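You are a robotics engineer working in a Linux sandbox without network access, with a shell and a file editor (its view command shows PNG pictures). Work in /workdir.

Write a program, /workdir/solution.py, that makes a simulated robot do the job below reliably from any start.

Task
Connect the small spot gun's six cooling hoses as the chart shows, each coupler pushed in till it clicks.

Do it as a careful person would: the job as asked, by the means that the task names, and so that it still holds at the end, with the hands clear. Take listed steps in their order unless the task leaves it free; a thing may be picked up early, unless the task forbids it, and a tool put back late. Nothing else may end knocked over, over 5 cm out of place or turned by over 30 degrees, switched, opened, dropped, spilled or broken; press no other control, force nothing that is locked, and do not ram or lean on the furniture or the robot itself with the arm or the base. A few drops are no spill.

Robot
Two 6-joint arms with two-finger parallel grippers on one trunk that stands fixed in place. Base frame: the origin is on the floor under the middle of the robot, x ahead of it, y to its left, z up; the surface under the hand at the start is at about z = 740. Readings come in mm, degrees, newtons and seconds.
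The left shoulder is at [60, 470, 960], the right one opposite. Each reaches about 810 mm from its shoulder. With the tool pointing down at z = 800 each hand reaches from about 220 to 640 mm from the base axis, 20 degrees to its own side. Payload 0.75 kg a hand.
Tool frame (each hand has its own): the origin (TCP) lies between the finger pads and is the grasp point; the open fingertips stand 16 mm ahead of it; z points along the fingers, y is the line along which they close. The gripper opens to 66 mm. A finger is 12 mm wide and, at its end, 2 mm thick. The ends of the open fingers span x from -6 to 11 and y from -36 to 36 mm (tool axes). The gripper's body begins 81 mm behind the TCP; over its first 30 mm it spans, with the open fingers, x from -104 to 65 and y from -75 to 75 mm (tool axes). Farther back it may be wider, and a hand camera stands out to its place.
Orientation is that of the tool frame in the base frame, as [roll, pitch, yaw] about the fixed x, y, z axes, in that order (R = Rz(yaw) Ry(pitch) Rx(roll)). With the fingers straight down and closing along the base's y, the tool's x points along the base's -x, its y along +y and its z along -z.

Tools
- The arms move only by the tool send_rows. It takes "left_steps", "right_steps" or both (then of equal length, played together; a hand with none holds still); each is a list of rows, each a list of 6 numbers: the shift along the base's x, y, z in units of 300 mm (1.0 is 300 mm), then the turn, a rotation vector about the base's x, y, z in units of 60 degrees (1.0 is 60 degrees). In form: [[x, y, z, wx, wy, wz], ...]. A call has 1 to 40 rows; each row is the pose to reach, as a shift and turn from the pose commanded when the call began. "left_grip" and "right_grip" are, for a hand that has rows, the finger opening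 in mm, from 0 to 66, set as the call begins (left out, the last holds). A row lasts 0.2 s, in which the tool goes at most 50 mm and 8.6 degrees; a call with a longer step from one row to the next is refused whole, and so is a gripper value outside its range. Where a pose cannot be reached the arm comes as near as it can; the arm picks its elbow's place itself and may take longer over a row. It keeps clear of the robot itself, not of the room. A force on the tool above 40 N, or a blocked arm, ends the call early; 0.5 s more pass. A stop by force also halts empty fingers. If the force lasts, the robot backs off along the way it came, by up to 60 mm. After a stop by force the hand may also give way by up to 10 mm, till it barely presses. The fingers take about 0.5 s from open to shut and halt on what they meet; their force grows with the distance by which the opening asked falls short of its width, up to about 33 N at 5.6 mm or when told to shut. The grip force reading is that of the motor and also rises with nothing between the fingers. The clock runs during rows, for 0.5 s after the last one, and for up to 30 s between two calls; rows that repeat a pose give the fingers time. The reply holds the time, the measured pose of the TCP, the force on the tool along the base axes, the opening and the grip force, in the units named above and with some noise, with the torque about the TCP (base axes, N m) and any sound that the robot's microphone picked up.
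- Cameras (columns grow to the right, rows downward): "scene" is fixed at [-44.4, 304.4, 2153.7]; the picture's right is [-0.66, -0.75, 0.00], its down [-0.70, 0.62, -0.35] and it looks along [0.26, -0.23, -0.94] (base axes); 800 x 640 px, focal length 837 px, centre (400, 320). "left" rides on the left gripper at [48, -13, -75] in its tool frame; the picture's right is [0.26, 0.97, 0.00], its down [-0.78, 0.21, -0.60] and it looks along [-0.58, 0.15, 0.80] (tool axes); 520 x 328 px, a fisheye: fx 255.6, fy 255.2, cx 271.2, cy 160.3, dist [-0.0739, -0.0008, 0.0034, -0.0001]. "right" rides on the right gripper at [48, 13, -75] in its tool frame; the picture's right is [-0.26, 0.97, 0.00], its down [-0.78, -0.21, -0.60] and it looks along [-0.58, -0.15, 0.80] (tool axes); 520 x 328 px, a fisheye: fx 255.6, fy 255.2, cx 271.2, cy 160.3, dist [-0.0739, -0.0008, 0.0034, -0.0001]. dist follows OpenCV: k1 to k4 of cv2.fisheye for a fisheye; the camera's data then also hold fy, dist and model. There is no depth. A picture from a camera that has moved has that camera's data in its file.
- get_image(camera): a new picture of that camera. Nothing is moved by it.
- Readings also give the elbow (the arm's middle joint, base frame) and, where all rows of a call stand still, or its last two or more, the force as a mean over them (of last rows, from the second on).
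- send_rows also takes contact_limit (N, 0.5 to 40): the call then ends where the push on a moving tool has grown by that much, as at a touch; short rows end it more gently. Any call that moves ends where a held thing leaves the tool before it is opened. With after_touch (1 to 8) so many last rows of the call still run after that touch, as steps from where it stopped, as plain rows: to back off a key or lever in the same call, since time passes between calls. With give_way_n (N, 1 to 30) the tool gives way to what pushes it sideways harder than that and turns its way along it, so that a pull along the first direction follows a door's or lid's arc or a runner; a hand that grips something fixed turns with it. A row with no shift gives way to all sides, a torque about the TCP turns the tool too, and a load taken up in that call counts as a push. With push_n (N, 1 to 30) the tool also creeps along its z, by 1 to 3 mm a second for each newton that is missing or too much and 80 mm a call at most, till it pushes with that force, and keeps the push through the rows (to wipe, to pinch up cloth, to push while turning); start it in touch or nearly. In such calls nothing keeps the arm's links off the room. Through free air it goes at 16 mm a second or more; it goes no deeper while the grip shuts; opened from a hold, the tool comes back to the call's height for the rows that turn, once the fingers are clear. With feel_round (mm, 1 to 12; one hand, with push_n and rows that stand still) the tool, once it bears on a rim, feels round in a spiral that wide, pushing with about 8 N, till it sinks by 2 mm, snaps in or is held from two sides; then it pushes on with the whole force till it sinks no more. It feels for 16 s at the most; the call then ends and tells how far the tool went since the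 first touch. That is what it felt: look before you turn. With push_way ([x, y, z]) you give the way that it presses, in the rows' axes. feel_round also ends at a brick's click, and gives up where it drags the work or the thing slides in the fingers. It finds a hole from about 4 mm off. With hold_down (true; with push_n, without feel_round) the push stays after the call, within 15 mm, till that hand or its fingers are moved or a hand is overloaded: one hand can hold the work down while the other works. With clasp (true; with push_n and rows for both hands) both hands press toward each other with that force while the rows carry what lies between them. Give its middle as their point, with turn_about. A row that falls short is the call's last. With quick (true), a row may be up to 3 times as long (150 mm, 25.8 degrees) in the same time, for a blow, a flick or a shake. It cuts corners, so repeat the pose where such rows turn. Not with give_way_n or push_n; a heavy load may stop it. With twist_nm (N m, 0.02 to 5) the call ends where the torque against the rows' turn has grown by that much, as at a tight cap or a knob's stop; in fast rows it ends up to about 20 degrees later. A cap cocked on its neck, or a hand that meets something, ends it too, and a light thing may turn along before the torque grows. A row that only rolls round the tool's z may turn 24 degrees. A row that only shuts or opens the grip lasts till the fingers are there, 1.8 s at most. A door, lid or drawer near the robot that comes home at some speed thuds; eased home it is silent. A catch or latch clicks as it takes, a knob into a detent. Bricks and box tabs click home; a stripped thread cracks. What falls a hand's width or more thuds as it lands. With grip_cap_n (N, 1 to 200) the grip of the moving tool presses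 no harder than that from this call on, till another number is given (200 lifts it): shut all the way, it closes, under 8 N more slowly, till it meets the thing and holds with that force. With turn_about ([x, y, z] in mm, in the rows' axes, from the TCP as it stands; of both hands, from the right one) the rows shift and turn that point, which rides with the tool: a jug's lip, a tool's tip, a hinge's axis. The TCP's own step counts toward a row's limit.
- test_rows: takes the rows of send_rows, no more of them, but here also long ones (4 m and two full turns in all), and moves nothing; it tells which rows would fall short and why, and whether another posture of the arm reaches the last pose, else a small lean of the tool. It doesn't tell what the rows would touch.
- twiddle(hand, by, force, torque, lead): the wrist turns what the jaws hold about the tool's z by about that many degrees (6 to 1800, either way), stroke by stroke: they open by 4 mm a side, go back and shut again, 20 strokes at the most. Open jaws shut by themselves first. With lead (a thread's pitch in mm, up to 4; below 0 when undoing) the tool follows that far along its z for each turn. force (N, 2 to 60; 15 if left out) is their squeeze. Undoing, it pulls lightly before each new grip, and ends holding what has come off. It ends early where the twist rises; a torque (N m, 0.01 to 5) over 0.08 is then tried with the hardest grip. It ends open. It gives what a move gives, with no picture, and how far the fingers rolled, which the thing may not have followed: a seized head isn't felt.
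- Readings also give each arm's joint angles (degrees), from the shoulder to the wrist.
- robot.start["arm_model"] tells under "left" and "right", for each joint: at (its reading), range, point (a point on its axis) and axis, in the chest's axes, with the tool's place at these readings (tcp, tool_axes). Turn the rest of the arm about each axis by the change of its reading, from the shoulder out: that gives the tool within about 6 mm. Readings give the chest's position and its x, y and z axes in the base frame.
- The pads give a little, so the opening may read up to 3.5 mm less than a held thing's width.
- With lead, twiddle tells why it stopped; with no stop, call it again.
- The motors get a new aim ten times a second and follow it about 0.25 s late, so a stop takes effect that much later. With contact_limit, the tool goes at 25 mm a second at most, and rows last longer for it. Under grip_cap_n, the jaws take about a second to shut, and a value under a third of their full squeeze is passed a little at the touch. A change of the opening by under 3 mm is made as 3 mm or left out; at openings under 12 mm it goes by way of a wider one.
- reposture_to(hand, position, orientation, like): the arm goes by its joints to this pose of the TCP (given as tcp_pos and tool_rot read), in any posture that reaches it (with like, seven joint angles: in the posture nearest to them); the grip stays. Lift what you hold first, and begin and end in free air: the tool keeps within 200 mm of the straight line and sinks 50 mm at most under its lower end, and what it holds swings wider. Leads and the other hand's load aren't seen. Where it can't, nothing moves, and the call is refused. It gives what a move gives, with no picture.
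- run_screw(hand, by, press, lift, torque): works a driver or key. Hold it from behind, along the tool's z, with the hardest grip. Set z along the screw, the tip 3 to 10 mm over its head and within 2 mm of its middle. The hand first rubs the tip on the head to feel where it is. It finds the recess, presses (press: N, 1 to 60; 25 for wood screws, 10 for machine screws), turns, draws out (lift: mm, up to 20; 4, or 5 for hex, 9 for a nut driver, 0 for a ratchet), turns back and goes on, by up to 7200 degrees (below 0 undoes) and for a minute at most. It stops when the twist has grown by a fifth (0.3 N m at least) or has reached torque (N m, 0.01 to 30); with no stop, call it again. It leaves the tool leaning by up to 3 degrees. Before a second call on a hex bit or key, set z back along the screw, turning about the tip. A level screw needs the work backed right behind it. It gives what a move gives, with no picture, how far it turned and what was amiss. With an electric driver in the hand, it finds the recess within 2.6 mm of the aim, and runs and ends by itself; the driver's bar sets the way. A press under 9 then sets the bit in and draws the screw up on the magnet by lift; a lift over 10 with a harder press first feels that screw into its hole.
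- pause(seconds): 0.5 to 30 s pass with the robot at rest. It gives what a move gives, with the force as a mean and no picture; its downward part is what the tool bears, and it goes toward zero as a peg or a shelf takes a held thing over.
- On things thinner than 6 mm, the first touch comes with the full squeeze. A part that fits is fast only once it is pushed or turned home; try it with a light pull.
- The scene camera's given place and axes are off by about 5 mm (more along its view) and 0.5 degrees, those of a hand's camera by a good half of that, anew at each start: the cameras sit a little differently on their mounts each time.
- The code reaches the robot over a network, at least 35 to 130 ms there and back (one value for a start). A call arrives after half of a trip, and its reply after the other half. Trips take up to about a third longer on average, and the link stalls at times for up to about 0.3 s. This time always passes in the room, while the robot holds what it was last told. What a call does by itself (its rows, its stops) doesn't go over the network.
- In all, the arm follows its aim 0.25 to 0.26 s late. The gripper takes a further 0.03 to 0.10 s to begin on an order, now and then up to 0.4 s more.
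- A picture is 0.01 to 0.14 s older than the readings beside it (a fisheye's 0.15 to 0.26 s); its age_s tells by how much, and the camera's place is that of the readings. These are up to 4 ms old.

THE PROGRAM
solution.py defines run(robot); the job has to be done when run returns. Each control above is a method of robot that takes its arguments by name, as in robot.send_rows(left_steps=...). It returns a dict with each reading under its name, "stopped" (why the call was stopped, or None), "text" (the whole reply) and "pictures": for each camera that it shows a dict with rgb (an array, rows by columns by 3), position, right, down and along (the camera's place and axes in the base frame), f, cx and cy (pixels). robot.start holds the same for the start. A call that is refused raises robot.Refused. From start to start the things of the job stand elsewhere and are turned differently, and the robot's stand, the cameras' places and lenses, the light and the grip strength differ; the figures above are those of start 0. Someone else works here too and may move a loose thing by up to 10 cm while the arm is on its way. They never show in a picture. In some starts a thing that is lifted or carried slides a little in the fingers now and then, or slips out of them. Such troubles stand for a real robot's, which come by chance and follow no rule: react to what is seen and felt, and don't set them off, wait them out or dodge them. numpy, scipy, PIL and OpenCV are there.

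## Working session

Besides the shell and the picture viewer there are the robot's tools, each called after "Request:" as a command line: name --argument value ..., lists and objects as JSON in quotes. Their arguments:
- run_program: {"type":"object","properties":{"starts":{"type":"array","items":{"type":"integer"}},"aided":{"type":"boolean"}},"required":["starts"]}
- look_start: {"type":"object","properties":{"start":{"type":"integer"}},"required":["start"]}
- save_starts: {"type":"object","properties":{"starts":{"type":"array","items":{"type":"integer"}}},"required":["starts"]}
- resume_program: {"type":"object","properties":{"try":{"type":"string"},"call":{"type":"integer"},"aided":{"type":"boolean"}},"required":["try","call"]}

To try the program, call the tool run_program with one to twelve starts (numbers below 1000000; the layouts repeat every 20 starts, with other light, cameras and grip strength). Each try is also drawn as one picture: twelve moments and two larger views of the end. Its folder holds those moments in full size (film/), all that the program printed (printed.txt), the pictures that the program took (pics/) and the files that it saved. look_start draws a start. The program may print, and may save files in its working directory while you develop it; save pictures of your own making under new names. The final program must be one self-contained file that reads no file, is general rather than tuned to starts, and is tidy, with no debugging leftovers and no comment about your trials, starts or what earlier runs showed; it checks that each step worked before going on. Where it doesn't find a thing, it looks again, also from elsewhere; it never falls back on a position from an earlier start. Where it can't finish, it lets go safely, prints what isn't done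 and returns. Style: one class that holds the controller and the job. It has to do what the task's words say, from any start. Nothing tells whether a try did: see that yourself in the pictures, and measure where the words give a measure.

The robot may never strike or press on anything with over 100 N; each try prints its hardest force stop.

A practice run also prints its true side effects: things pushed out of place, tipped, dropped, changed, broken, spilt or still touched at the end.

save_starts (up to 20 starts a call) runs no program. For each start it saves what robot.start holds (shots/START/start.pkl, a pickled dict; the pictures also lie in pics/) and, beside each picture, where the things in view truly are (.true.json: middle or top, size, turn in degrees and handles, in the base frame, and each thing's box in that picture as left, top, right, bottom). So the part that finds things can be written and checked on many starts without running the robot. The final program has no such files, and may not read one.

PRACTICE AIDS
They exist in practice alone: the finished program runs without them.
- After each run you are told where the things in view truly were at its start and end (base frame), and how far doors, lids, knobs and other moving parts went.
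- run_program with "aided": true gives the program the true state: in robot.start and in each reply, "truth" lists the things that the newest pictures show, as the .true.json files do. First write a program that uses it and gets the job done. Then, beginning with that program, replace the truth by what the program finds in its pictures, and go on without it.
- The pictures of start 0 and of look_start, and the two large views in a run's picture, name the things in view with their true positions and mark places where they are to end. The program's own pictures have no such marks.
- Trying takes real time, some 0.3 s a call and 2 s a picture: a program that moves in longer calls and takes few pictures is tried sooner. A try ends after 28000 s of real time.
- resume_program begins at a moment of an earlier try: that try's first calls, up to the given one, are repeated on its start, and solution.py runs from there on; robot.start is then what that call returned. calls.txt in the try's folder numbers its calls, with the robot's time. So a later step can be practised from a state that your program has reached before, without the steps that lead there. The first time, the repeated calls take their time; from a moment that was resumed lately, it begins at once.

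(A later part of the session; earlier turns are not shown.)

```bash
cd /workdir && wc -l main.py build.py debug_tail.py && cat build.py && cat debug_tail.py && ls runs | tail -30
```

```text
 1527 main.py
   14 build.py
  100 debug_tail.py
 1641 total
import sys,re,pickle,zlib,base64
# build.py final | build.py CYCLES [FORCED [RUN/start/cycle]]
s=open('/workdir/main.py').read()
if sys.argv[1]=='final':
    s=''.join(l for l in s.splitlines(True) if not l.rstrip().endswith('#D'))
else:
    R='None'
    if len(sys.argv)>3:
        run,st,c=sys.argv[3].split('/'); d='/workdir/runs/%s_start%s'%(run,st); S=pickle.load(open(d+'/state%02d.pkl'%int(c),'rb'))
        R=repr(base64.b64encode(zlib.compress(pickle.dumps(dict(state=S['state'],hoses=S['hoses'])))).decode()); print('t =',S['t'])
        L=open(d+'/calls.txt').read().splitlines()
        print([l[:70] for l in L if any(abs(float(x)-S['t'])<.6 for x in re.findall(r'\d+\.\d+',l)[:1])])
    s+=open('/workdir/debug_tail.py').read().replace('LIMIT',sys.argv[1]).replace('FORCED',(sys.argv[2:] or ['0'])[0]).replace('RESUMED',R)
open('/workdir/solution.py','w').write(s)


# ---- development only
LOOKS = ()
import time as _time, pickle as _pickle, os as _os, builtins as _b
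np.set_printoptions(precision=1, suppress=True, linewidth=220)
_D = dict(n=0, log=[], t0=_time.time(), cycle=0, ims=[], limit=LIMIT, stdout=False)
def print(*a):
    if _D['stdout'] or str(a[0]).startswith(('Not', 'All')): _b.print(*a)
    with open('dbg.txt', 'a') as f: _b.print(*a, file=f)
def DEBUG_FIT(pic, T, edges, support):
    if 'dbg' not in pic:
        pic['dbg'] = cv2.resize(pic['rgb'][..., ::-1], None, fx=2, fy=2, interpolation=cv2.INTER_CUBIC)
        _D['n'] += 1; pic['dbgn'] = _D['n']
    for p, g in zip(pixels(pic, apply(T, edges.points)), support):
        if abs(p).max() < 3000: cv2.circle(pic['dbg'], tuple((p * 2 + .5).round().astype(int).tolist()), 1, (0, 255, 0) if g > .3 else (255, 0, 255), -1)
    cv2.imwrite('f%02d_%03d.jpg' % (_D['cycle'], pic['dbgn']), pic['dbg'])
def DEBUG_SEND(s, hand):
    r = s.reading
    _D['log'].append((_D['cycle'], hand, s.command[hand], s.side[hand], {k: v for k, v in r.items() if k not in ('pictures', 'truth')}))
    odd = [l for l in r['text'].split('\n') if not l.startswith(('left_', 'right_', 'left j', 'right j', 'chest', 't:', 'stops so', 'heard: snap', 'Waits')) and l.strip()]
    if odd: print('   !!', r['t'], hand, [l[-75:] if 'reach' in l else l[:85] for l in odd])
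def DEBUG_READINGS(found, colour, readings):
    print(' ', colour, [round(c) for c, _ in readings[:4]], [[e.socket or (tuple(e.pose[:2, 3].round().astype(int).tolist()), round(float(e.score), 2)) for e in h.ends] + [round(h.doubt)] for h in found if h.colour == colour])
def DEBUG_TRACE(ends, options):
    if _D.get('trace'):
        print('   ends', [(k, e.socket or (*e.pose[:2, 3].round().astype(int).tolist(), round(bearing(e.pose[:3, 0])), round(float(e.score), 2))) for k, e in enumerate(ends)])
        print('   opts', [(round(c), *j) for c, j, _ in options[:12]])
def _desc(plan):
    if not plan: return 'none'
    g = plan.grasp
    return '%.0f %s %s (%.0f,%.0f) yaw %.0f %s tilt %.0f lean %.0f %s-> %s %s' % (plan.cost, g.hand, g.colour, *g.thing[:2, 3], bearing(g.thing[:3, 0]), 'hose' if g.on_hose else 'end', np.degrees(np.arccos(min(-g.held[2, 2], 1))), np.degrees(np.arcsin(g.thing[2, 1])), 'flip ' * int(g.held[1, 1] < 0), plan.socket or (g.seat or '') + '~', plan.goal if plan.socket else '(%.0f,%.0f) yaw %.0f' % (*plan.goal[:2, 3], bearing(plan.goal[:3, 0])))
def DEBUG_OPTION(s, delay, plans, plan):
    if not plan: return print('    option %.0f' % delay, plans.__name__, 'none')
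    hose = plans.gi_frame.f_locals['hose']
    print('    option %.0f' % delay, plans.__name__[:5], hose.shape[-1, :2].round(), _desc(plan))
    if plan: _D[id(plan.grasp)] = hose, plan.grasp
def _foresee(s, plan):
    hose = _D[id(plan.grasp)][0]; g = plan.grasp; k = norm(hose.shape - g.thing[:3, 3], axis=1).argmin(); yaw = bearing(g.thing[:3, 0])
    if plan.socket:
        spin = -winding(hose.shape, hose.ends[0].socket, plan.socket); P = socket_pose(s.gun, plan.socket)
        w = [(g.thing, 0), (g.way_out[-1], 0), (P @ pose(-53 * EX), spin), (P @ pose(-15 * EX), spin)]
    else: w = [(g.thing, 0), (g.way_out[-1], 0), (plan.goal, wrap(bearing(plan.goal[:3, 0]) - yaw))]
    return dragged(hose, [k], np.array([[[*T[:2, 3], a]] for T, a in w]), not plan.socket)[0]
def _top(s, plan):
    S = .8; x1 = s.gun[0, 3] + 70; y1 = s.gun[1, 3] + 420; p = s.scene; c = p['position']
    xs = x1 - np.arange(int(420 * S)) / S; ys = y1 - np.arange(int(1000 * S)) / S
    o = sample(p['rgb'], pixels(p, lattice(xs, ys, [LYING_Z]))).reshape(len(xs), len(ys), 3)[..., ::-1].copy()
    def uv(P):
        P = np.atleast_2d(P); P = c + (P - c) * ((LYING_Z - c[2]) / (P[:, 2] - c[2]))[:, None]
        return np.column_stack([(y1 - P[:, 1]) * S, (x1 - P[:, 0]) * S])
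    for k, h in enumerate(s.hoses):
        col = [(0, 255, 255), (0, 255, 0), (255, 255, 255)][k % 3]
        cv2.polylines(o, [(uv(h.shape) * 16).astype(np.int32)], False, col, 1, cv2.LINE_AA, 4)
        for e in h.ends: cv2.circle(o, tuple(uv(e.pose[:3, 3])[0].astype(int).tolist()), 10 if e.score else 15, col if e.score else (0, 0, 0), 1, cv2.LINE_AA)
    lab = '%d' % (_D['cycle'] + 1)
    if plan:
        a = uv(plan.grasp.thing[:3, 3])[0].astype(int).tolist()
        b = uv((socket_pose(s.gun, plan.socket) if plan.socket else plan.goal)[:3, 3])[0].astype(int).tolist()
        cv2.arrowedLine(o, a, b, (255, 0, 255), 1, cv2.LINE_AA, tipLength=.05); lab += ' %s %s' % (plan.grasp.hand, plan.socket)
        for q in uv(_foresee(s, plan)): cv2.circle(o, tuple(q.astype(int).tolist()), 2, (255, 0, 255), -1)
    cv2.putText(o, lab, (3, 330), 0, .6, (0, 255, 255), 2)
    cv2.imwrite('top%02d.jpg' % (_D['cycle'] + 1), o)
    state = {k: v for k, v in s.__dict__.items() if k not in ('robot', 'reading', 'scene', 'hoses', 'picture')}
    _pickle.dump(dict(log=_D['log']), open('log.pkl', 'wb'))
    _pickle.dump(dict(state=state, t=s.reading['t'], hoses=[(h.colour, h.shape, [tuple(e) for e in h.ends], h.doubt) for h in s.hoses], pic={k: v for k, v in p.items() if isinstance(k, str) and k not in ('maps', 'rgb', 'dbg')}, png=cv2.imencode('.png', p['rgb'])[1]), open('state%02d.pkl' % (_D['cycle'] + 1), 'wb'))
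def _lookouts(s):
    for hand in HANDS:
        s.skew[hand] = s.gun_skew[hand]; p = s.overview(hand)
        _pickle.dump(dict(pic=p, gun=s.gun, gun_offset=s.gun_offset, plugged=list(s.plugged), hoses=[(h.colour, h.shape, [tuple(e) for e in h.ends], h.doubt) for h in s.hoses]), open('look%02d_%s.pkl' % (_D['cycle'] + 1, hand), 'wb'))
def DEBUG_PLAN(s, plan):
    if _D['cycle'] in LOOKS: _lookouts(s)
    _top(s, plan); _D['cycle'] += 1
    print('== %d t=%.0f real=%.0f' % (_D['cycle'], s.reading['t'], _time.time() - _D['t0']), _desc(plan))
    if _D['cycle'] > _D['limit']: raise _Done
class _Done(Exception): pass
_D['force'] = FORCED; _D['now'] = None
_missing, _choices = HoseFitter.missing, HoseFitter.choices
def _forced_missing(s):
    m = _missing(s)
    if not m and _D['force']:
        print('  COMPLETE'); _D['force'] -= 1; _D['now'] = str(np.random.default_rng().choice(s.plugged)); return ['xx']
    return m
def _forced_choices(s, hose):
    for way in (hose, reverse(hose)):
        if _D['now'] and way.ends[0].socket == _D['now']:
            _D['now'] = None
            yield -500, s.unplug_plans(way, crowd_of([h for h in s.hoses if h is not hose]))
    if not (hose.ends[0].socket and hose.ends[1].socket) or _missing(s): yield from _choices(s, hose)
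HoseFitter.missing, HoseFitter.choices = _forced_missing, _forced_choices
_RESUME = RESUMED
def run(robot):
    if _RESUME:
        import base64, zlib
        S = _pickle.loads(zlib.decompress(base64.b64decode(_RESUME))); s = HoseFitter.__new__(HoseFitter); s.__dict__.update(S['state']); s.robot, s.reading = robot, robot.start
        s.hoses = [Hose(h[0], h[1], [End(*e) for e in h[2]], h[3]) for h in S['hoses']]; s.park = lambda hand: s.__dict__.pop('park') and 0 if hand == 'right' and s.__dict__.get('_n') else s.__dict__.update(_n=hand == 'right' or s.__dict__.get('_n'))
        s.locate_gun = lambda: True; s.calibrate = lambda hand: True; s.shifts = 0; s.failures = []
    else: s = HoseFitter(robot)
    try: s.run(); _top(s, None)
    except _Done: _b.print('cycle limit')
023_start15
023_start16
023_start17
023_start18
023_start19
023_start5
024_start20
024_start21
024_start22
024_start23
024_start24
024_start25
024_start26
024_start27
024_start28
024_start29
024_start30
024_start31
025_start40
025_start41
025_start42
025_start44
025_start45
025_start46
025_start47
025_start48
025_start49
025_start50
025_start51
025_start57
```

```bash
cd /workdir && sed -n 1,520p main.py
```

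```text
"""Connects the spot gun's six cooling hoses as its chart shows.

The scene camera finds the gun and traces the hoses. One coupler at a time is then picked up and
pushed into its socket, guided by the camera of the hand that holds it. Lengths are in mm, angles in
degrees, and poses are 4 x 4 matrices in the base frame.
"""
import itertools
from collections import namedtuple
from functools import partial, reduce
from operator import itemgetter

import cv2
import numpy as np
from numpy.linalg import inv, norm
from scipy.spatial import KDTree
from scipy.spatial.transform import Rotation as Rot

EX, EY, EZ = np.eye(3)
HANDS = ('left', 'right')

# The chart: the two sockets of each hose, the left one first.
CHART = {'blue': ['A1', '2C', '3E'], 'red': ['B4', '5D', '6F']}
PAIRS = [pair for pairs in CHART.values() for pair in pairs]
COLOUR = {name: colour for colour, pairs in CHART.items() for name in ''.join(pairs)}
PARTNER = {a: b for pair in PAIRS for a, b in (pair, pair[::-1])}

# The gun's frame lies in the mouth of socket 1, with x into the socket and z up.
SOCKET_Y = dict(zip('AB123456CDEF', (166, 130, 0, -36, -72, -108, -144, -180, -245, -281, -374, -410)))
BORE_RADIUS, LABEL = 4.9, np.array([7.5, 0, 25.2])
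GUN_BOXES = [((7, 130), (45, 250), (-24, 80)), ((7, 130), (-430, 45), (-22, 42)), ((70, 130), (-430, 45), (42, 85)),
             ((0, 7), (-420, 176), (-10, 10)), ((20, 130), (-400, 200), (-62, -22))]
TABLE_EDGE_X, TABLE_EDGE_Y, ROOM_END_Y = -297, 359, -560

# In the base frame: the robot's deck and an arm's foot, which the grippers must keep out of, and the heights of things.
DECK_BOXES = [((0, 179), (-1000, 1000), (0, 841)), ((0, 172), (410, 530), (0, 885)), ((0, 150), (385, 555), (0, 920))]
TABLE_Z, HOSE_Z, LYING_Z, SOCKET_Z = 740, 744.5, 748.5, 802
DRAG_Z, CARRY_Z, TRAVEL_Z = 774, 852, 930

# A coupler's frame lies in the middle of its body, with x toward its tip. Parts: from, to, radius, surface.
NOTHING, TINT, BRASS, STEEL = range(4)
COUPLER = [(-31, -25, 4.5, TINT), (-25, -15, 5.6, STEEL), (-15, 7, 8.5, TINT), (7, 14, 8.5, BRASS),
           (14, 15, 8.2, TINT), (15, 29, 4.0, BRASS)]
TIP, SEATED, STUB, HOSE_LENGTH, LOOP_DEPTH, TRACE_STEP = 29, -15, 27, 446, 215, 5
LINKS, SPRINGINESS = 20, 500  # a hose as a chain from coupler to coupler; its stiffness over a coupler's friction

# In the tool's frame, with a finger's y counted from its pad: the finger's end as its camera sees it, and cross
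# sections of fingers and gripper (z, least x, greatest x, greatest y).
FINGER_RIDGE, FINGER_TIP, FINGER_HEEL, FINGER_BACK = np.array(
    [[10.0, 9.1, 6.8], [8.3, .8, 19.4], [-1.7, .3, 18.1], [-8.7, 2.3, -.9]])
FINGER_SECTIONS = [(19.4, -2, 8.5, 2.5), (6.8, -6, 10, 9), (-6, -10, 11, 10), (-20, -13, 13, 14), (-34, -18, 15, 20),
                   (-48, -23, 20, 25), (-64, -28, 27, 28)]
BODY_SECTIONS = [(-68, 30, 65, 32), (-81, -40, 15, 75), (-81, -104, 65, 28), (-140, -45, 45, 45)]
LOOK_OPENING, GRASP_OPENING = 44, 26

# Ways to hold a thing: tilt back over the hose, lean to the side, and turn about the vertical.
PLUG_GRIPS = list(itertools.product((20, 28, 12), (0, -10, 10, -20, 20), [0]))
SHIFT_GRIPS = list(itertools.product((20, 0), (0, -12, 12, -24, 24, -35, 35), (0, 180)))

# Pushes on a coupler in newtons, each with the depth that its tip must have reached before.
PUSHES = [(1, -9), (4, -9), (8, 1), (13, 6), (30, 7), (13, 7), (38, 7), (13, 7), (46, 7), (13, 7), (56, 7)]
PULLS = (13, 19, 26, 13, 33, 13, 40, 13, 48, 13, 56)

UPPER_ARM, FOREARM, HAND_LENGTH = 305.9, 300, 200
TOOL_IN_WRIST = np.column_stack([-EZ, EY, EX])
JOINT_RANGE = np.array([[-120, 10.5, 20, -120, 10, -168], [120, 175, 160, 120, 121, 168]])
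DEAD_BAND = np.array([.14, 1.0, .33, .1, .22, .1])
STIFFNESS = np.array([220, 265, 227, 110, 110, 110])  # N m per radian

CHANNELS = {'red': (1, -2, .3), 'blue': (-.7, -.6, 1), 'brass': (.2, .8, -1), 'light': (.33, .33, .33)}

End = namedtuple('End', 'pose score socket')
Hose = namedtuple('Hose', 'colour shape ends doubt')
Trail = namedtuple('Trail', 'at yaw cost length parent sparse')
Edges = namedtuple('Edges', 'points along brighter channels')
Grasp = namedtuple('Grasp', 'hand colour thing on_hose held way_out seat')
Plan = namedtuple('Plan', 'cost grasp socket goal')


# Geometry

def unit(v):
    return v / np.maximum(norm(v, axis=-1, keepdims=True), 1e-12)


def turn(rotvec):
    return Rot.from_rotvec(rotvec, degrees=True).as_matrix()


def rotvec(R):
    return Rot.from_matrix(R[..., :3, :3]).as_rotvec(degrees=True)


def pose(position=(0, 0, 0), rotation=np.eye(3)):
    T = np.tile(np.eye(4), np.shape(position)[:-1] + (1, 1))
    T[..., :3, :3], T[..., :3, 3] = rotation, position
    return T


def rolled(angle):
    return pose(rotation=turn(angle * EX))


def raised(T, height):
    return pose(np.maximum(T[..., :3, 3], [-np.inf, -np.inf, height]), T[..., :3, :3])


def apply(T, points):
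    return np.asarray(points, float) @ T[:3, :3].T + T[:3, 3]


def heading(yaw, pitch=0):
    yaw, pitch = np.broadcast_arrays(np.radians(yaw), np.radians(pitch))
    return np.stack([np.cos(yaw) * np.cos(pitch), np.sin(yaw) * np.cos(pitch), np.sin(pitch)], -1)


def axes_along(yaw, pitch=0):
    return np.stack([heading(yaw, pitch), heading(yaw + 90), heading(yaw, pitch + 90)], -1)


def level_pose(position, yaw):
    return pose(position, axes_along(yaw))


def bearing(v):
    return np.degrees(np.arctan2(v[..., 1], v[..., 0]))


def wrap(angle):
    return (angle + 180) % 360 - 180


def lattice(*axes):
    return np.stack(np.meshgrid(*axes, indexing='ij'), -1).reshape(-1, len(axes)).astype(float)


def span(reach, step):
    return np.arange(-round(reach / step), round(reach / step) + 1) * step


def excess(value, limit):
    return np.maximum(value - limit, 0)


def ranked(costs, count=20):
    """The indices of the least costs, the very least first."""
    return np.unravel_index(np.argsort(costs, None)[:count], costs.shape)


def resample(line, links):
    along = np.r_[0, norm(np.diff(line, axis=0), axis=1).cumsum()]
    return np.column_stack([np.interp(np.linspace(0, along[-1], links + 1), along, column) for column in line.T])


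def box_distance(points, boxes):
    """How far each point lies outside the nearest box."""
    columns = np.moveaxis(points, -1, 0).astype(np.float32, order='C')
    return reduce(np.minimum, (reduce(np.maximum, (np.maximum(low - c, c - high) for c, (low, high) in zip(columns, box)))
                               for box in boxes))


# Arms

def joints_at(shoulder, T):
    """Waist, upper arm, elbow and the three wrist angles that put the tool at T."""
    wrist = T[..., :3, 3] - HAND_LENGTH * T[..., :3, 2] - shoulder
    reach = norm(wrist, axis=-1)
    slope = np.degrees(np.arcsin(wrist[..., 2] / reach))
    up, down = (np.degrees(np.arccos(np.clip((a * a + reach ** 2 - b * b) / (2 * a * reach), -1, 1)))
                for a, b in ((UPPER_ARM, FOREARM), (FOREARM, UPPER_ARM)))
    M = axes_along(bearing(wrist), slope - down).swapaxes(-1, -2) @ T[..., :3, :3] @ TOOL_IN_WRIST.T
    hand = np.degrees([np.arctan2(M[..., 1, 0], -M[..., 2, 0]), np.arccos(np.clip(M[..., 0, 0], -1, 1)),
                       np.arctan2(M[..., 0, 1], M[..., 0, 2])])
    return np.stack([bearing(wrist), slope + up, up + down, *hand], -1)


def tool_at(shoulder, q):
    waist, upper, lower = q[..., 0], q[..., 1], q[..., 1] - q[..., 2]
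    R = axes_along(waist, lower) @ Rot.from_euler('XYX', q[..., 3:], degrees=True).as_matrix() @ TOOL_IN_WRIST
    wrist = shoulder + UPPER_ARM * heading(waist, upper) + FOREARM * heading(waist, lower)
    return pose(wrist + HAND_LENGTH * R[..., 2], R)


def tool_yaw(shoulder, T):
    """The tool's yaw, counted through the range of the wrist."""
    waist = bearing(T[..., :3, 3] - HAND_LENGTH * T[..., :3, 2] - shoulder)
    return waist + wrap(bearing(T[..., :3, 1]) - 90 - waist)


def route(shoulder, poses, stride=28):
    """Closely spaced tool poses on the straight lines from the first pose through the others."""
    legs = []
    for A, B in zip(poses, poses[1:]):
        spin = (tool_yaw(shoulder, B) - tool_yaw(shoulder, A)) * EZ
        rest, shift = rotvec(turn(-spin) @ B[:3, :3] @ A[:3, :3].T), (B - A)[:3, 3]
        count = int(max(norm(shift) / stride, (norm(spin) + norm(rest)) / 5)) + 1
        k = np.arange(1, count + 1)[:, None] / count
        legs.append(pose(A[:3, 3] + k * shift, turn(k * spin) @ turn(k * rest) @ A[:3, :3]))
    return np.concatenate(legs)


def strain(q):
    """Cost of an arm's posture: it grows near the joints' limits, and steeply beyond them."""
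    beyond = np.maximum(JOINT_RANGE[0] - q, q - JOINT_RANGE[1])
    return .4 * excess(40, q[..., 2]) + .3 * excess(25, q[..., 4]) + 8 * excess(beyond, -1.5).sum(-1)


def holding(tilt, lean=0, flip=0, on_hose=False):
    """Pose of the tool in the frame of the thing that it holds, as deep as the table allows at that lean."""
    R, lean = turn(-tilt * EY) @ np.diag([-1, 1, -1]), np.radians(abs(lean))
    depth = (4 - 5 * np.sin(lean) if on_hose else 7.3 - 9 * np.sin(lean)) / np.cos(lean)
    return level_pose((0, 0, 0), flip) @ pose([-4.5, 0, -depth] - R @ (FINGER_TIP * [1, 0, 1]), R)


def taking(things, grips, on_hose=False):
    """Poses of the tool that take each lying thing with each grip."""
    return things[..., None, :, :] @ [rolled(grip[1]) @ holding(*grip, on_hose) for grip in grips]


def hovering(tool):
    return tool @ pose([12, 0, -50])


def gripper_points(tools, opening):
    """Points on the gripper at each pose, nine to a cross section."""
    sections = [(z, low, high, y + opening / 2) for z, low, high, y in FINGER_SECTIONS] + BODY_SECTIONS
    points = np.vstack([lattice(np.linspace(low, high, 3), (-y, 0, y), [z]) for z, low, high, y in sections])
    return points @ tools[..., :3, :3].swapaxes(-1, -2) + tools[..., None, :3, 3]


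# Hoses

def hose_from(colour, ends, path, doubt):
    """A hose by its traced path; an end that isn't seen is put where the path leads."""
    if len(ends) < 2:
        yaw = bearing(path[-1] - path[-4])
        ends = [ends[0], End(level_pose(path[-1] * [1, 1, 0] + STUB * heading(yaw) + LYING_Z * EZ, yaw), 0, None)]
    return Hose(colour, resample(np.vstack([ends[0].pose[:3, 3], path, ends[1].pose[:3, 3]]), LINKS), ends, doubt)


def reverse(hose):
    return hose._replace(shape=hose.shape[::-1], ends=hose.ends[::-1])


def seats(hose):
    return {end.socket for end in hose.ends if end.socket}


def astray(hose, plugged):
    """Whether a hose sits in a socket that it can't stay in: its other end has gone, or must go, to a wrong one."""
    a, b = (end.socket for end in hose.ends)
    return bool(a) and b != PARTNER[a] and bool(b or PARTNER[a] in plugged)


def loop_depth(pair, points):
    """How deep points of the gun's frame lie within the loop that a hose makes between a pair of sockets."""
    left, right = (SOCKET_Y[name] for name in pair)
    aside = abs(2 * points[..., 1] - left - right) / (left - right + 20)
    return points[..., 0] + LOOP_DEPTH - 100 * aside ** 3


def crowd_of(hoses):
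    """A search tree of points along the hoses and their couplers, and in the room below them."""
    coupler = np.vstack([lattice((-12, -4, 4, 10), (-4, 4), [4]), lattice((18, 25), [0], [0])])
    points = np.vstack([np.empty((0, 3))] + [resample(hose.shape, 5 * LINKS) for hose in hoses]
                       + [apply(end.pose, coupler) for hose in hoses for end in hose.ends])
    points = np.vstack([points - drop * EZ for drop in range(0, 70, 6)])
    return KDTree(points[points[:, 2] > TABLE_Z - 2])


def dragged(hose, nodes, ways, released):
    """Where a hose comes to lie when each of these nodes is led along its way (x, y, turn).

    The hose is taken for a level elastic rod that rubs on the table with its couplers alone. Its state is the
    place of its first node and the angles of its links.
    """
    count, links, anchored = len(nodes), np.diff(hose.shape[:, :2], axis=0), bool(hose.ends[0].socket)
    lengths = .985 * norm(links, axis=1)
    rest = np.r_[hose.shape[0, :2], np.unwrap(np.radians(bearing(links)))]
    marks = np.column_stack([np.zeros(count), np.full(count, LINKS), nodes])
    levers = lengths * (marks[..., None] > np.arange(LINKS))
    one = np.eye(LINKS + 2)
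    bends, gripped = np.diff(one[2:], axis=0), one[2 + np.minimum(nodes, LINKS - 1)]
    springs = SPRINGINESS * bends.T @ bends
    state = np.tile(rest, (count, 1))

    def directions(quarters=0):
        return heading(np.degrees(state[:, 2:]) + 90 * quarters)[..., :2]

    def places():
        return state[:, None, :2] + levers @ directions()

    stages = [(a + k * (b - a), True) for a, b in zip(ways, ways[1:]) for k in (.25, .5, .75, 1)]
    for aim, held in stages + [(ways[-1], not released)] * 4:
        goal, slid = places(), np.full((count, 3), 10.)
        goal[:, 2] = aim[:, :2]
        turned = rest + gripped * np.radians(aim[:, 2:])
        clamps = 100 * SPRINGINESS * (held * gripped + anchored * one[2])
        drags = clamps + .01 * SPRINGINESS * one[2:].sum(0)
        for _ in range(4):
            grips = np.repeat([1, 1, 0] / np.maximum(slid, .1) + [10 * anchored, 0, 10 * held], 2, 1)
            J = np.concatenate([np.tile(np.eye(2), (count, 3, 1, 1)),
                                levers[:, :, None] * directions(1).swapaxes(1, 2)[:, None]], -1).reshape(count, 6, -1)
            pulls = J.swapaxes(1, 2) * grips[:, None]
            load = pulls @ (goal - places()).reshape(count, 6, 1) + (clamps * (turned - state) - state @ springs)[..., None]
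            state = state + np.linalg.solve(pulls @ J + springs + drags[:, None] * one, load)[..., 0]
            slid = norm(places() - goal, axis=-1)
    flat = np.concatenate([state[:, None, :2], lengths[:, None] * directions()], 1).cumsum(1)
    return np.dstack([flat, np.full((count, LINKS + 1), LYING_Z)])


def link_yaws(shapes):
    return np.unwrap(bearing(np.diff(shapes, axis=-2)) % 360, period=360)


def winding(shapes, seat, name):
    """The yaw of a hose's last end, counted from where it has to point in that socket to leave a plain loop."""
    yaw = link_yaws(shapes)[..., -1]
    return yaw - 360 * (SOCKET_Y[name] < SOCKET_Y[seat]) if seat else wrap(yaw)


# Pictures

def pixels(pic, points):
    x, y, z = np.moveaxis((points - pic['position']) @ np.transpose([pic['right'], pic['down'], pic['along']]), -1, 0)
    if pic.get('model') == 'fisheye':
        r = np.maximum(np.hypot(x, y), 1e-9)
        t = np.arctan2(r, z)
        scale = t * np.polyval([*pic['dist'][::-1], 1], t * t) / r
    else:
        scale = 1 / np.maximum(z, 1e-6)
    return np.stack([pic['f'] * x * scale + pic['cx'], pic.get('fy', pic['f']) * y * scale + pic['cy']], -1)


def carried(pic, T):
    """The picture with its camera's place and axes moved by T."""
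    axes = {axis: T[:3, :3] @ pic[axis] for axis in ('right', 'down', 'along')}
    return dict(pic, position=apply(T, pic['position']), maps=None, **axes)


def in_picture(pic, uv):
    return ((uv > 1) & (uv < np.array(pic['rgb'].shape[1::-1]) - 2)).all(-1)


def sample(image, uv):
    flat = uv.reshape(-1, 2).astype(np.float32)
    padded = np.concatenate([flat, np.zeros((512 - len(flat) % 512, 2), np.float32)]).reshape(-1, 512, 2)
    values = cv2.remap(image, padded, None, cv2.INTER_LINEAR, borderMode=cv2.BORDER_REPLICATE)
    return values.reshape((-1,) + image.shape[2:])[:len(flat)].reshape(uv.shape[:-1] + image.shape[2:])


def area(pic, points):
    """A map of the pixels that lie within the outline of these points."""
    outline = cv2.convexHull(pixels(pic, points).round().astype(np.int32))
    return cv2.fillConvexPoly(np.zeros(pic['rgb'].shape[:2], np.float32), outline, 1)


def colour_maps(pic):
    """How red, blue, brassy and dark each pixel is (0 to 1), with the table taken as white."""
    if not pic.get('maps'):
        rgb = pic['rgb'].astype(np.float32)
        uv = pixels(pic, lattice(np.arange(200, 520, 5), np.arange(-500, 500, 5), [TABLE_Z]))
        table = sample(rgb, uv[in_picture(pic, uv)])
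        white = np.median(table[table.min(1) >= .7 * np.percentile(table.min(1), 85)], 0)
        r, g, b = np.moveaxis(rgb / white, -1, 0)
        maps = dict(red=(r - g - abs(g - b)) / .65, blue=(b - np.maximum(r, g)) / .52,
                    brass=(np.minimum(r, g) - b - np.maximum(r - g - .25, 0)) / .35,
                    dark=(.45 - np.maximum.reduce([r, g, b])) / .1)
        pic['maps'] = {name: np.clip(m, 0, 1) for name, m in maps.items()}
    return pic['maps']


def seen(pic, name, points):
    """A colour map's values where the picture shows these points."""
    uv = pixels(pic, points)
    return sample(colour_maps(pic)[name], uv) * in_picture(pic, uv)


# The scene camera's view

def find_gun(pic):
    """Pose of the gun by its row of sockets and labels, and how well these fit."""
    def scores(places):
        total = 0
        for name, offset in SOCKET_Y.items():
            at = np.column_stack([places[:, :2], np.full(len(places), SOCKET_Z)]) + offset * heading(places[:, 2] + 90)
            for shift, weight in (((0, -7, 0), 1), ((0, 7, 0), 1), ((3, 0, 10), 1), ((0, 0, -8), 1),
                                  ((0, -18, 0), -2), ((0, 18, 0), -2)):
                total = total + weight * seen(pic, 'brass', at + shift)
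            total = total + sum(seen(pic, COLOUR[name], at + LABEL + side * EY) for side in (-8, 8))
        return total / (4 * len(SOCKET_Y))

    coarse = lattice(np.arange(400, 660, 4), np.arange(-100, 350, 4), span(9, 1.5))
    fine = coarse[scores(coarse).argmax()] + lattice(span(5, .5), span(4, .5), span(1.5, .25))
    score = scores(fine)
    x, y, yaw = fine[score.argmax()]
    return level_pose([x, y, SOCKET_Z], yaw), score.max()


def socket_pose(gun, name):
    return gun @ pose(SOCKET_Y[name] * EY)


def blank_gun(pic, gun):
    """Clears the gun out of the colour maps, and adds maps of all that may hide a hose, such as the table's edges."""
    maps = colour_maps(pic)
    cover = np.maximum(*(area(pic, apply(gun, np.vstack([lattice([0], ys, [-12]), lattice([8, 400], ys, [-20, top])])))
                         for ys, top in (((45, 250), 80), ((-428, 45), 42))))
    table = lattice(np.linspace(TABLE_EDGE_X, 300, 9), np.linspace(-800, TABLE_EDGE_Y, 9), [TABLE_Z - SOCKET_Z])
    beyond = 1.4 * (1 - area(pic, apply(gun, table)))
    for name in ('red', 'blue', 'brass'):
        maps[name] *= 1 - cover
    for colour, other in itertools.permutations(CHART):
        hiding = np.maximum.reduce([cover, beyond, maps[other], maps['brass'], maps['dark']])
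        maps['over ' + colour] = cv2.dilate(hiding, np.ones((3, 3)))


def coupler_scores(pic, colour, places):
    """How well a lying coupler fits at each (x, y, yaw)."""
    centre = np.column_stack([places[:, :2], np.full(len(places), LYING_Z)])
    axis, side = heading(places[:, 2]), heading(places[:, 2] + 90)

    def mean(name, along, across):
        return np.mean([seen(pic, name, centre + s * axis + t * side) for s in along for t in across], 0)

    body = mean(colour, (-12, -4, 3), (-6, 0, 6)) - .3 * mean(colour, (-10, 0), (-12, 12))
    brass = (mean('brass', (11,), (-5, 0, 5)) + 2 * mean('brass', (19, 25), (-1.5, 1.5))) / 3
    neck = mean(colour, (-30, -35), (-2, 2)) - mean(colour, (-21, -19), (-2, 2))
    return np.minimum(.4 * body + .35 * brass + .25 * neck, 2 * np.minimum(body, brass))


def find_couplers(pic, colour, seated):
    """What looks like a lying coupler of that colour, apart from the seated ones."""
    spots = lattice(np.arange(130, 660, 2.5), np.arange(-620, 620, 2.5), [LYING_Z])
    spots = spots[seen(pic, colour, spots) > .5]
    around = np.vstack([radius * heading(np.arange(0, 360, 15)) for radius in (11, 22)])
    spots = spots[seen(pic, 'brass', spots[:, None] + around).max(1) > .35]
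    for end in seated:
        spots = spots[norm(pixels(pic, spots) - pixels(pic, end.pose[:3, 3]), axis=1) > 7]
    places = np.column_stack([np.repeat(spots[:, :2], 36, 0), np.tile(np.arange(0, 360, 10), len(spots))])
    scores, found = coupler_scores(pic, colour, places), []
    while len(found) < 9 - len(seated) and scores.max(initial=0) > .4:
        near = places[scores.argmax()] + lattice(span(2, .5), span(2, .5), span(9, 1.5))
        fine = coupler_scores(pic, colour, near)
        x, y, yaw = near[fine.argmax()]
        found.append(End(level_pose([x, y, LYING_Z], yaw), fine.max(), None))
        scores[norm(places[:, :2] - (x, y), axis=1) < 13] = 0
    return found


def hose_height(distance):
    """Height of a hose at that distance from a seated coupler."""
    k = min(max(distance, 0) / 170, 1)
    return SOCKET_Z - (SOCKET_Z - HOSE_Z) * k * k * (3 - 2 * k)


def follow(pic, colour, end):
    """The likeliest courses of a hose from one of its ends, as a tree of places; the last is the best at full length."""
    turns = np.array([-22, -13, -7, -3, 0, 3, 7, 13, 22])
    at, yaw = apply(end.pose, [-STUB * EX]), bearing(-end.pose[None, :3, 0])
    cost, bend = np.zeros(1), np.zeros(1)
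    steps, earlier = [(at, yaw, cost, [0], [-1])], 0
    for length in range(TRACE_STEP, HOSE_LENGTH, TRACE_STEP):
        z, count = hose_height(length if end.socket else np.inf), len(at)
        parent, change = np.repeat(np.arange(count), len(turns)), np.tile(turns, count)
        yaw = yaw[parent] + change
        at = at[parent] + heading(yaw) * np.sqrt(TRACE_STEP ** 2 - (z - at[0, 2]) ** 2)
        at[:, 2] = z
        cut = seen(pic, colour, at + np.array([-7, -2.2, 2.2, 7])[:, None, None] * heading(yaw + 90))
        ridge = (cut[1] + cut[2]) / 4 + np.maximum(cut[1] - cut[0], cut[2] - cut[3]) / 2
        misfit = 1 - np.maximum(ridge, .5 * seen(pic, 'over ' + colour, at))
        cost = cost[parent] + 2 * misfit ** 2 + (change / 16) ** 2 + ((change - bend[parent]) / 12) ** 2
        width = 900 if length < .6 * HOSE_LENGTH else 200 if length + TRACE_STEP < HOSE_LENGTH else 1
        alive = cheapest(np.column_stack([at[:, :2] / 1.5, yaw / 4]), cost)[:width]
        at, yaw, cost, bend = at[alive], yaw[alive], cost[alive], .6 * bend[parent[alive]] + .4 * change[alive]
        steps.append((at, yaw, cost, [length] * len(alive), earlier + parent[alive]))
        earlier += count
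    at, yaw, cost, length, parent = map(np.concatenate, zip(*steps))
    return Trail(at, yaw, cost, length, parent, cheapest(np.column_stack([at[:, :2] / 4, length / 10]), cost))


def cheapest(cells, costs):
    """The index of the cheapest item in each cell of a unit grid, in the order of their costs."""
    order = np.argsort(costs)
    return order[np.sort(np.unique(cells[order].astype(int) @ [1, 10 ** 4, 10 ** 8], return_index=True)[1])]


def course(trail, i):
    """The points that lead to a trail's i-th place."""
    chain = [i]
    while trail.parent[chain[-1]] >= 0:
        chain.append(trail.parent[chain[-1]])
    return trail.at[chain[::-1]]


def join(ahead, back, slack, kinked):
    """Cost and points of the best hose of about the right length in which the courses from two ends meet.

    A hose that rears up looks shorter than it is, and kinked.
    """
    def marks(trail, facing, reach):
        rows = trail.sparse if kinked else np.flatnonzero(abs(trail.length - HOSE_LENGTH / 2) <= reach)
        return rows, np.column_stack([trail.at[rows, :2] / 2.5, facing * 6 * (not kinked) * heading(trail.yaw[rows]),
                                      facing * (trail.length[rows] - HOSE_LENGTH / 2 + 15 * kinked) / slack])

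    (i, asked), (j, offered) = marks(ahead, 1, TRACE_STEP / 2), marks(back, -1, 3 * slack + TRACE_STEP)
    gaps, nearest = KDTree(np.c_[offered, np.sqrt(back.cost[j])]).query(np.c_[asked, 0 * i], distance_upper_bound=12)
    costs = ahead.cost[i] + gaps ** 2 + 18 * kinked
    best = costs.argmin()
    return costs[best], np.vstack([course(ahead, i[best]), course(back, j[nearest[best] % len(j)])[-2::-1]])


def possible_hoses(pic, colour, ends, plugged, known):
    """Hoses between any two ends or from one alone, best first: cost, the ends' numbers, and the hose.

    A hose is the likelier for lying or sitting where a known hose did, and for joining the sockets that it should.
    """
    trails, options = [follow(pic, colour, end) for end in ends], []
    for i, j in itertools.combinations_with_replacement(range(len(ends)), 2):
        if i == j:
            misfit, path = trails[i].cost[-1] + 6, course(trails[i], -1)
```

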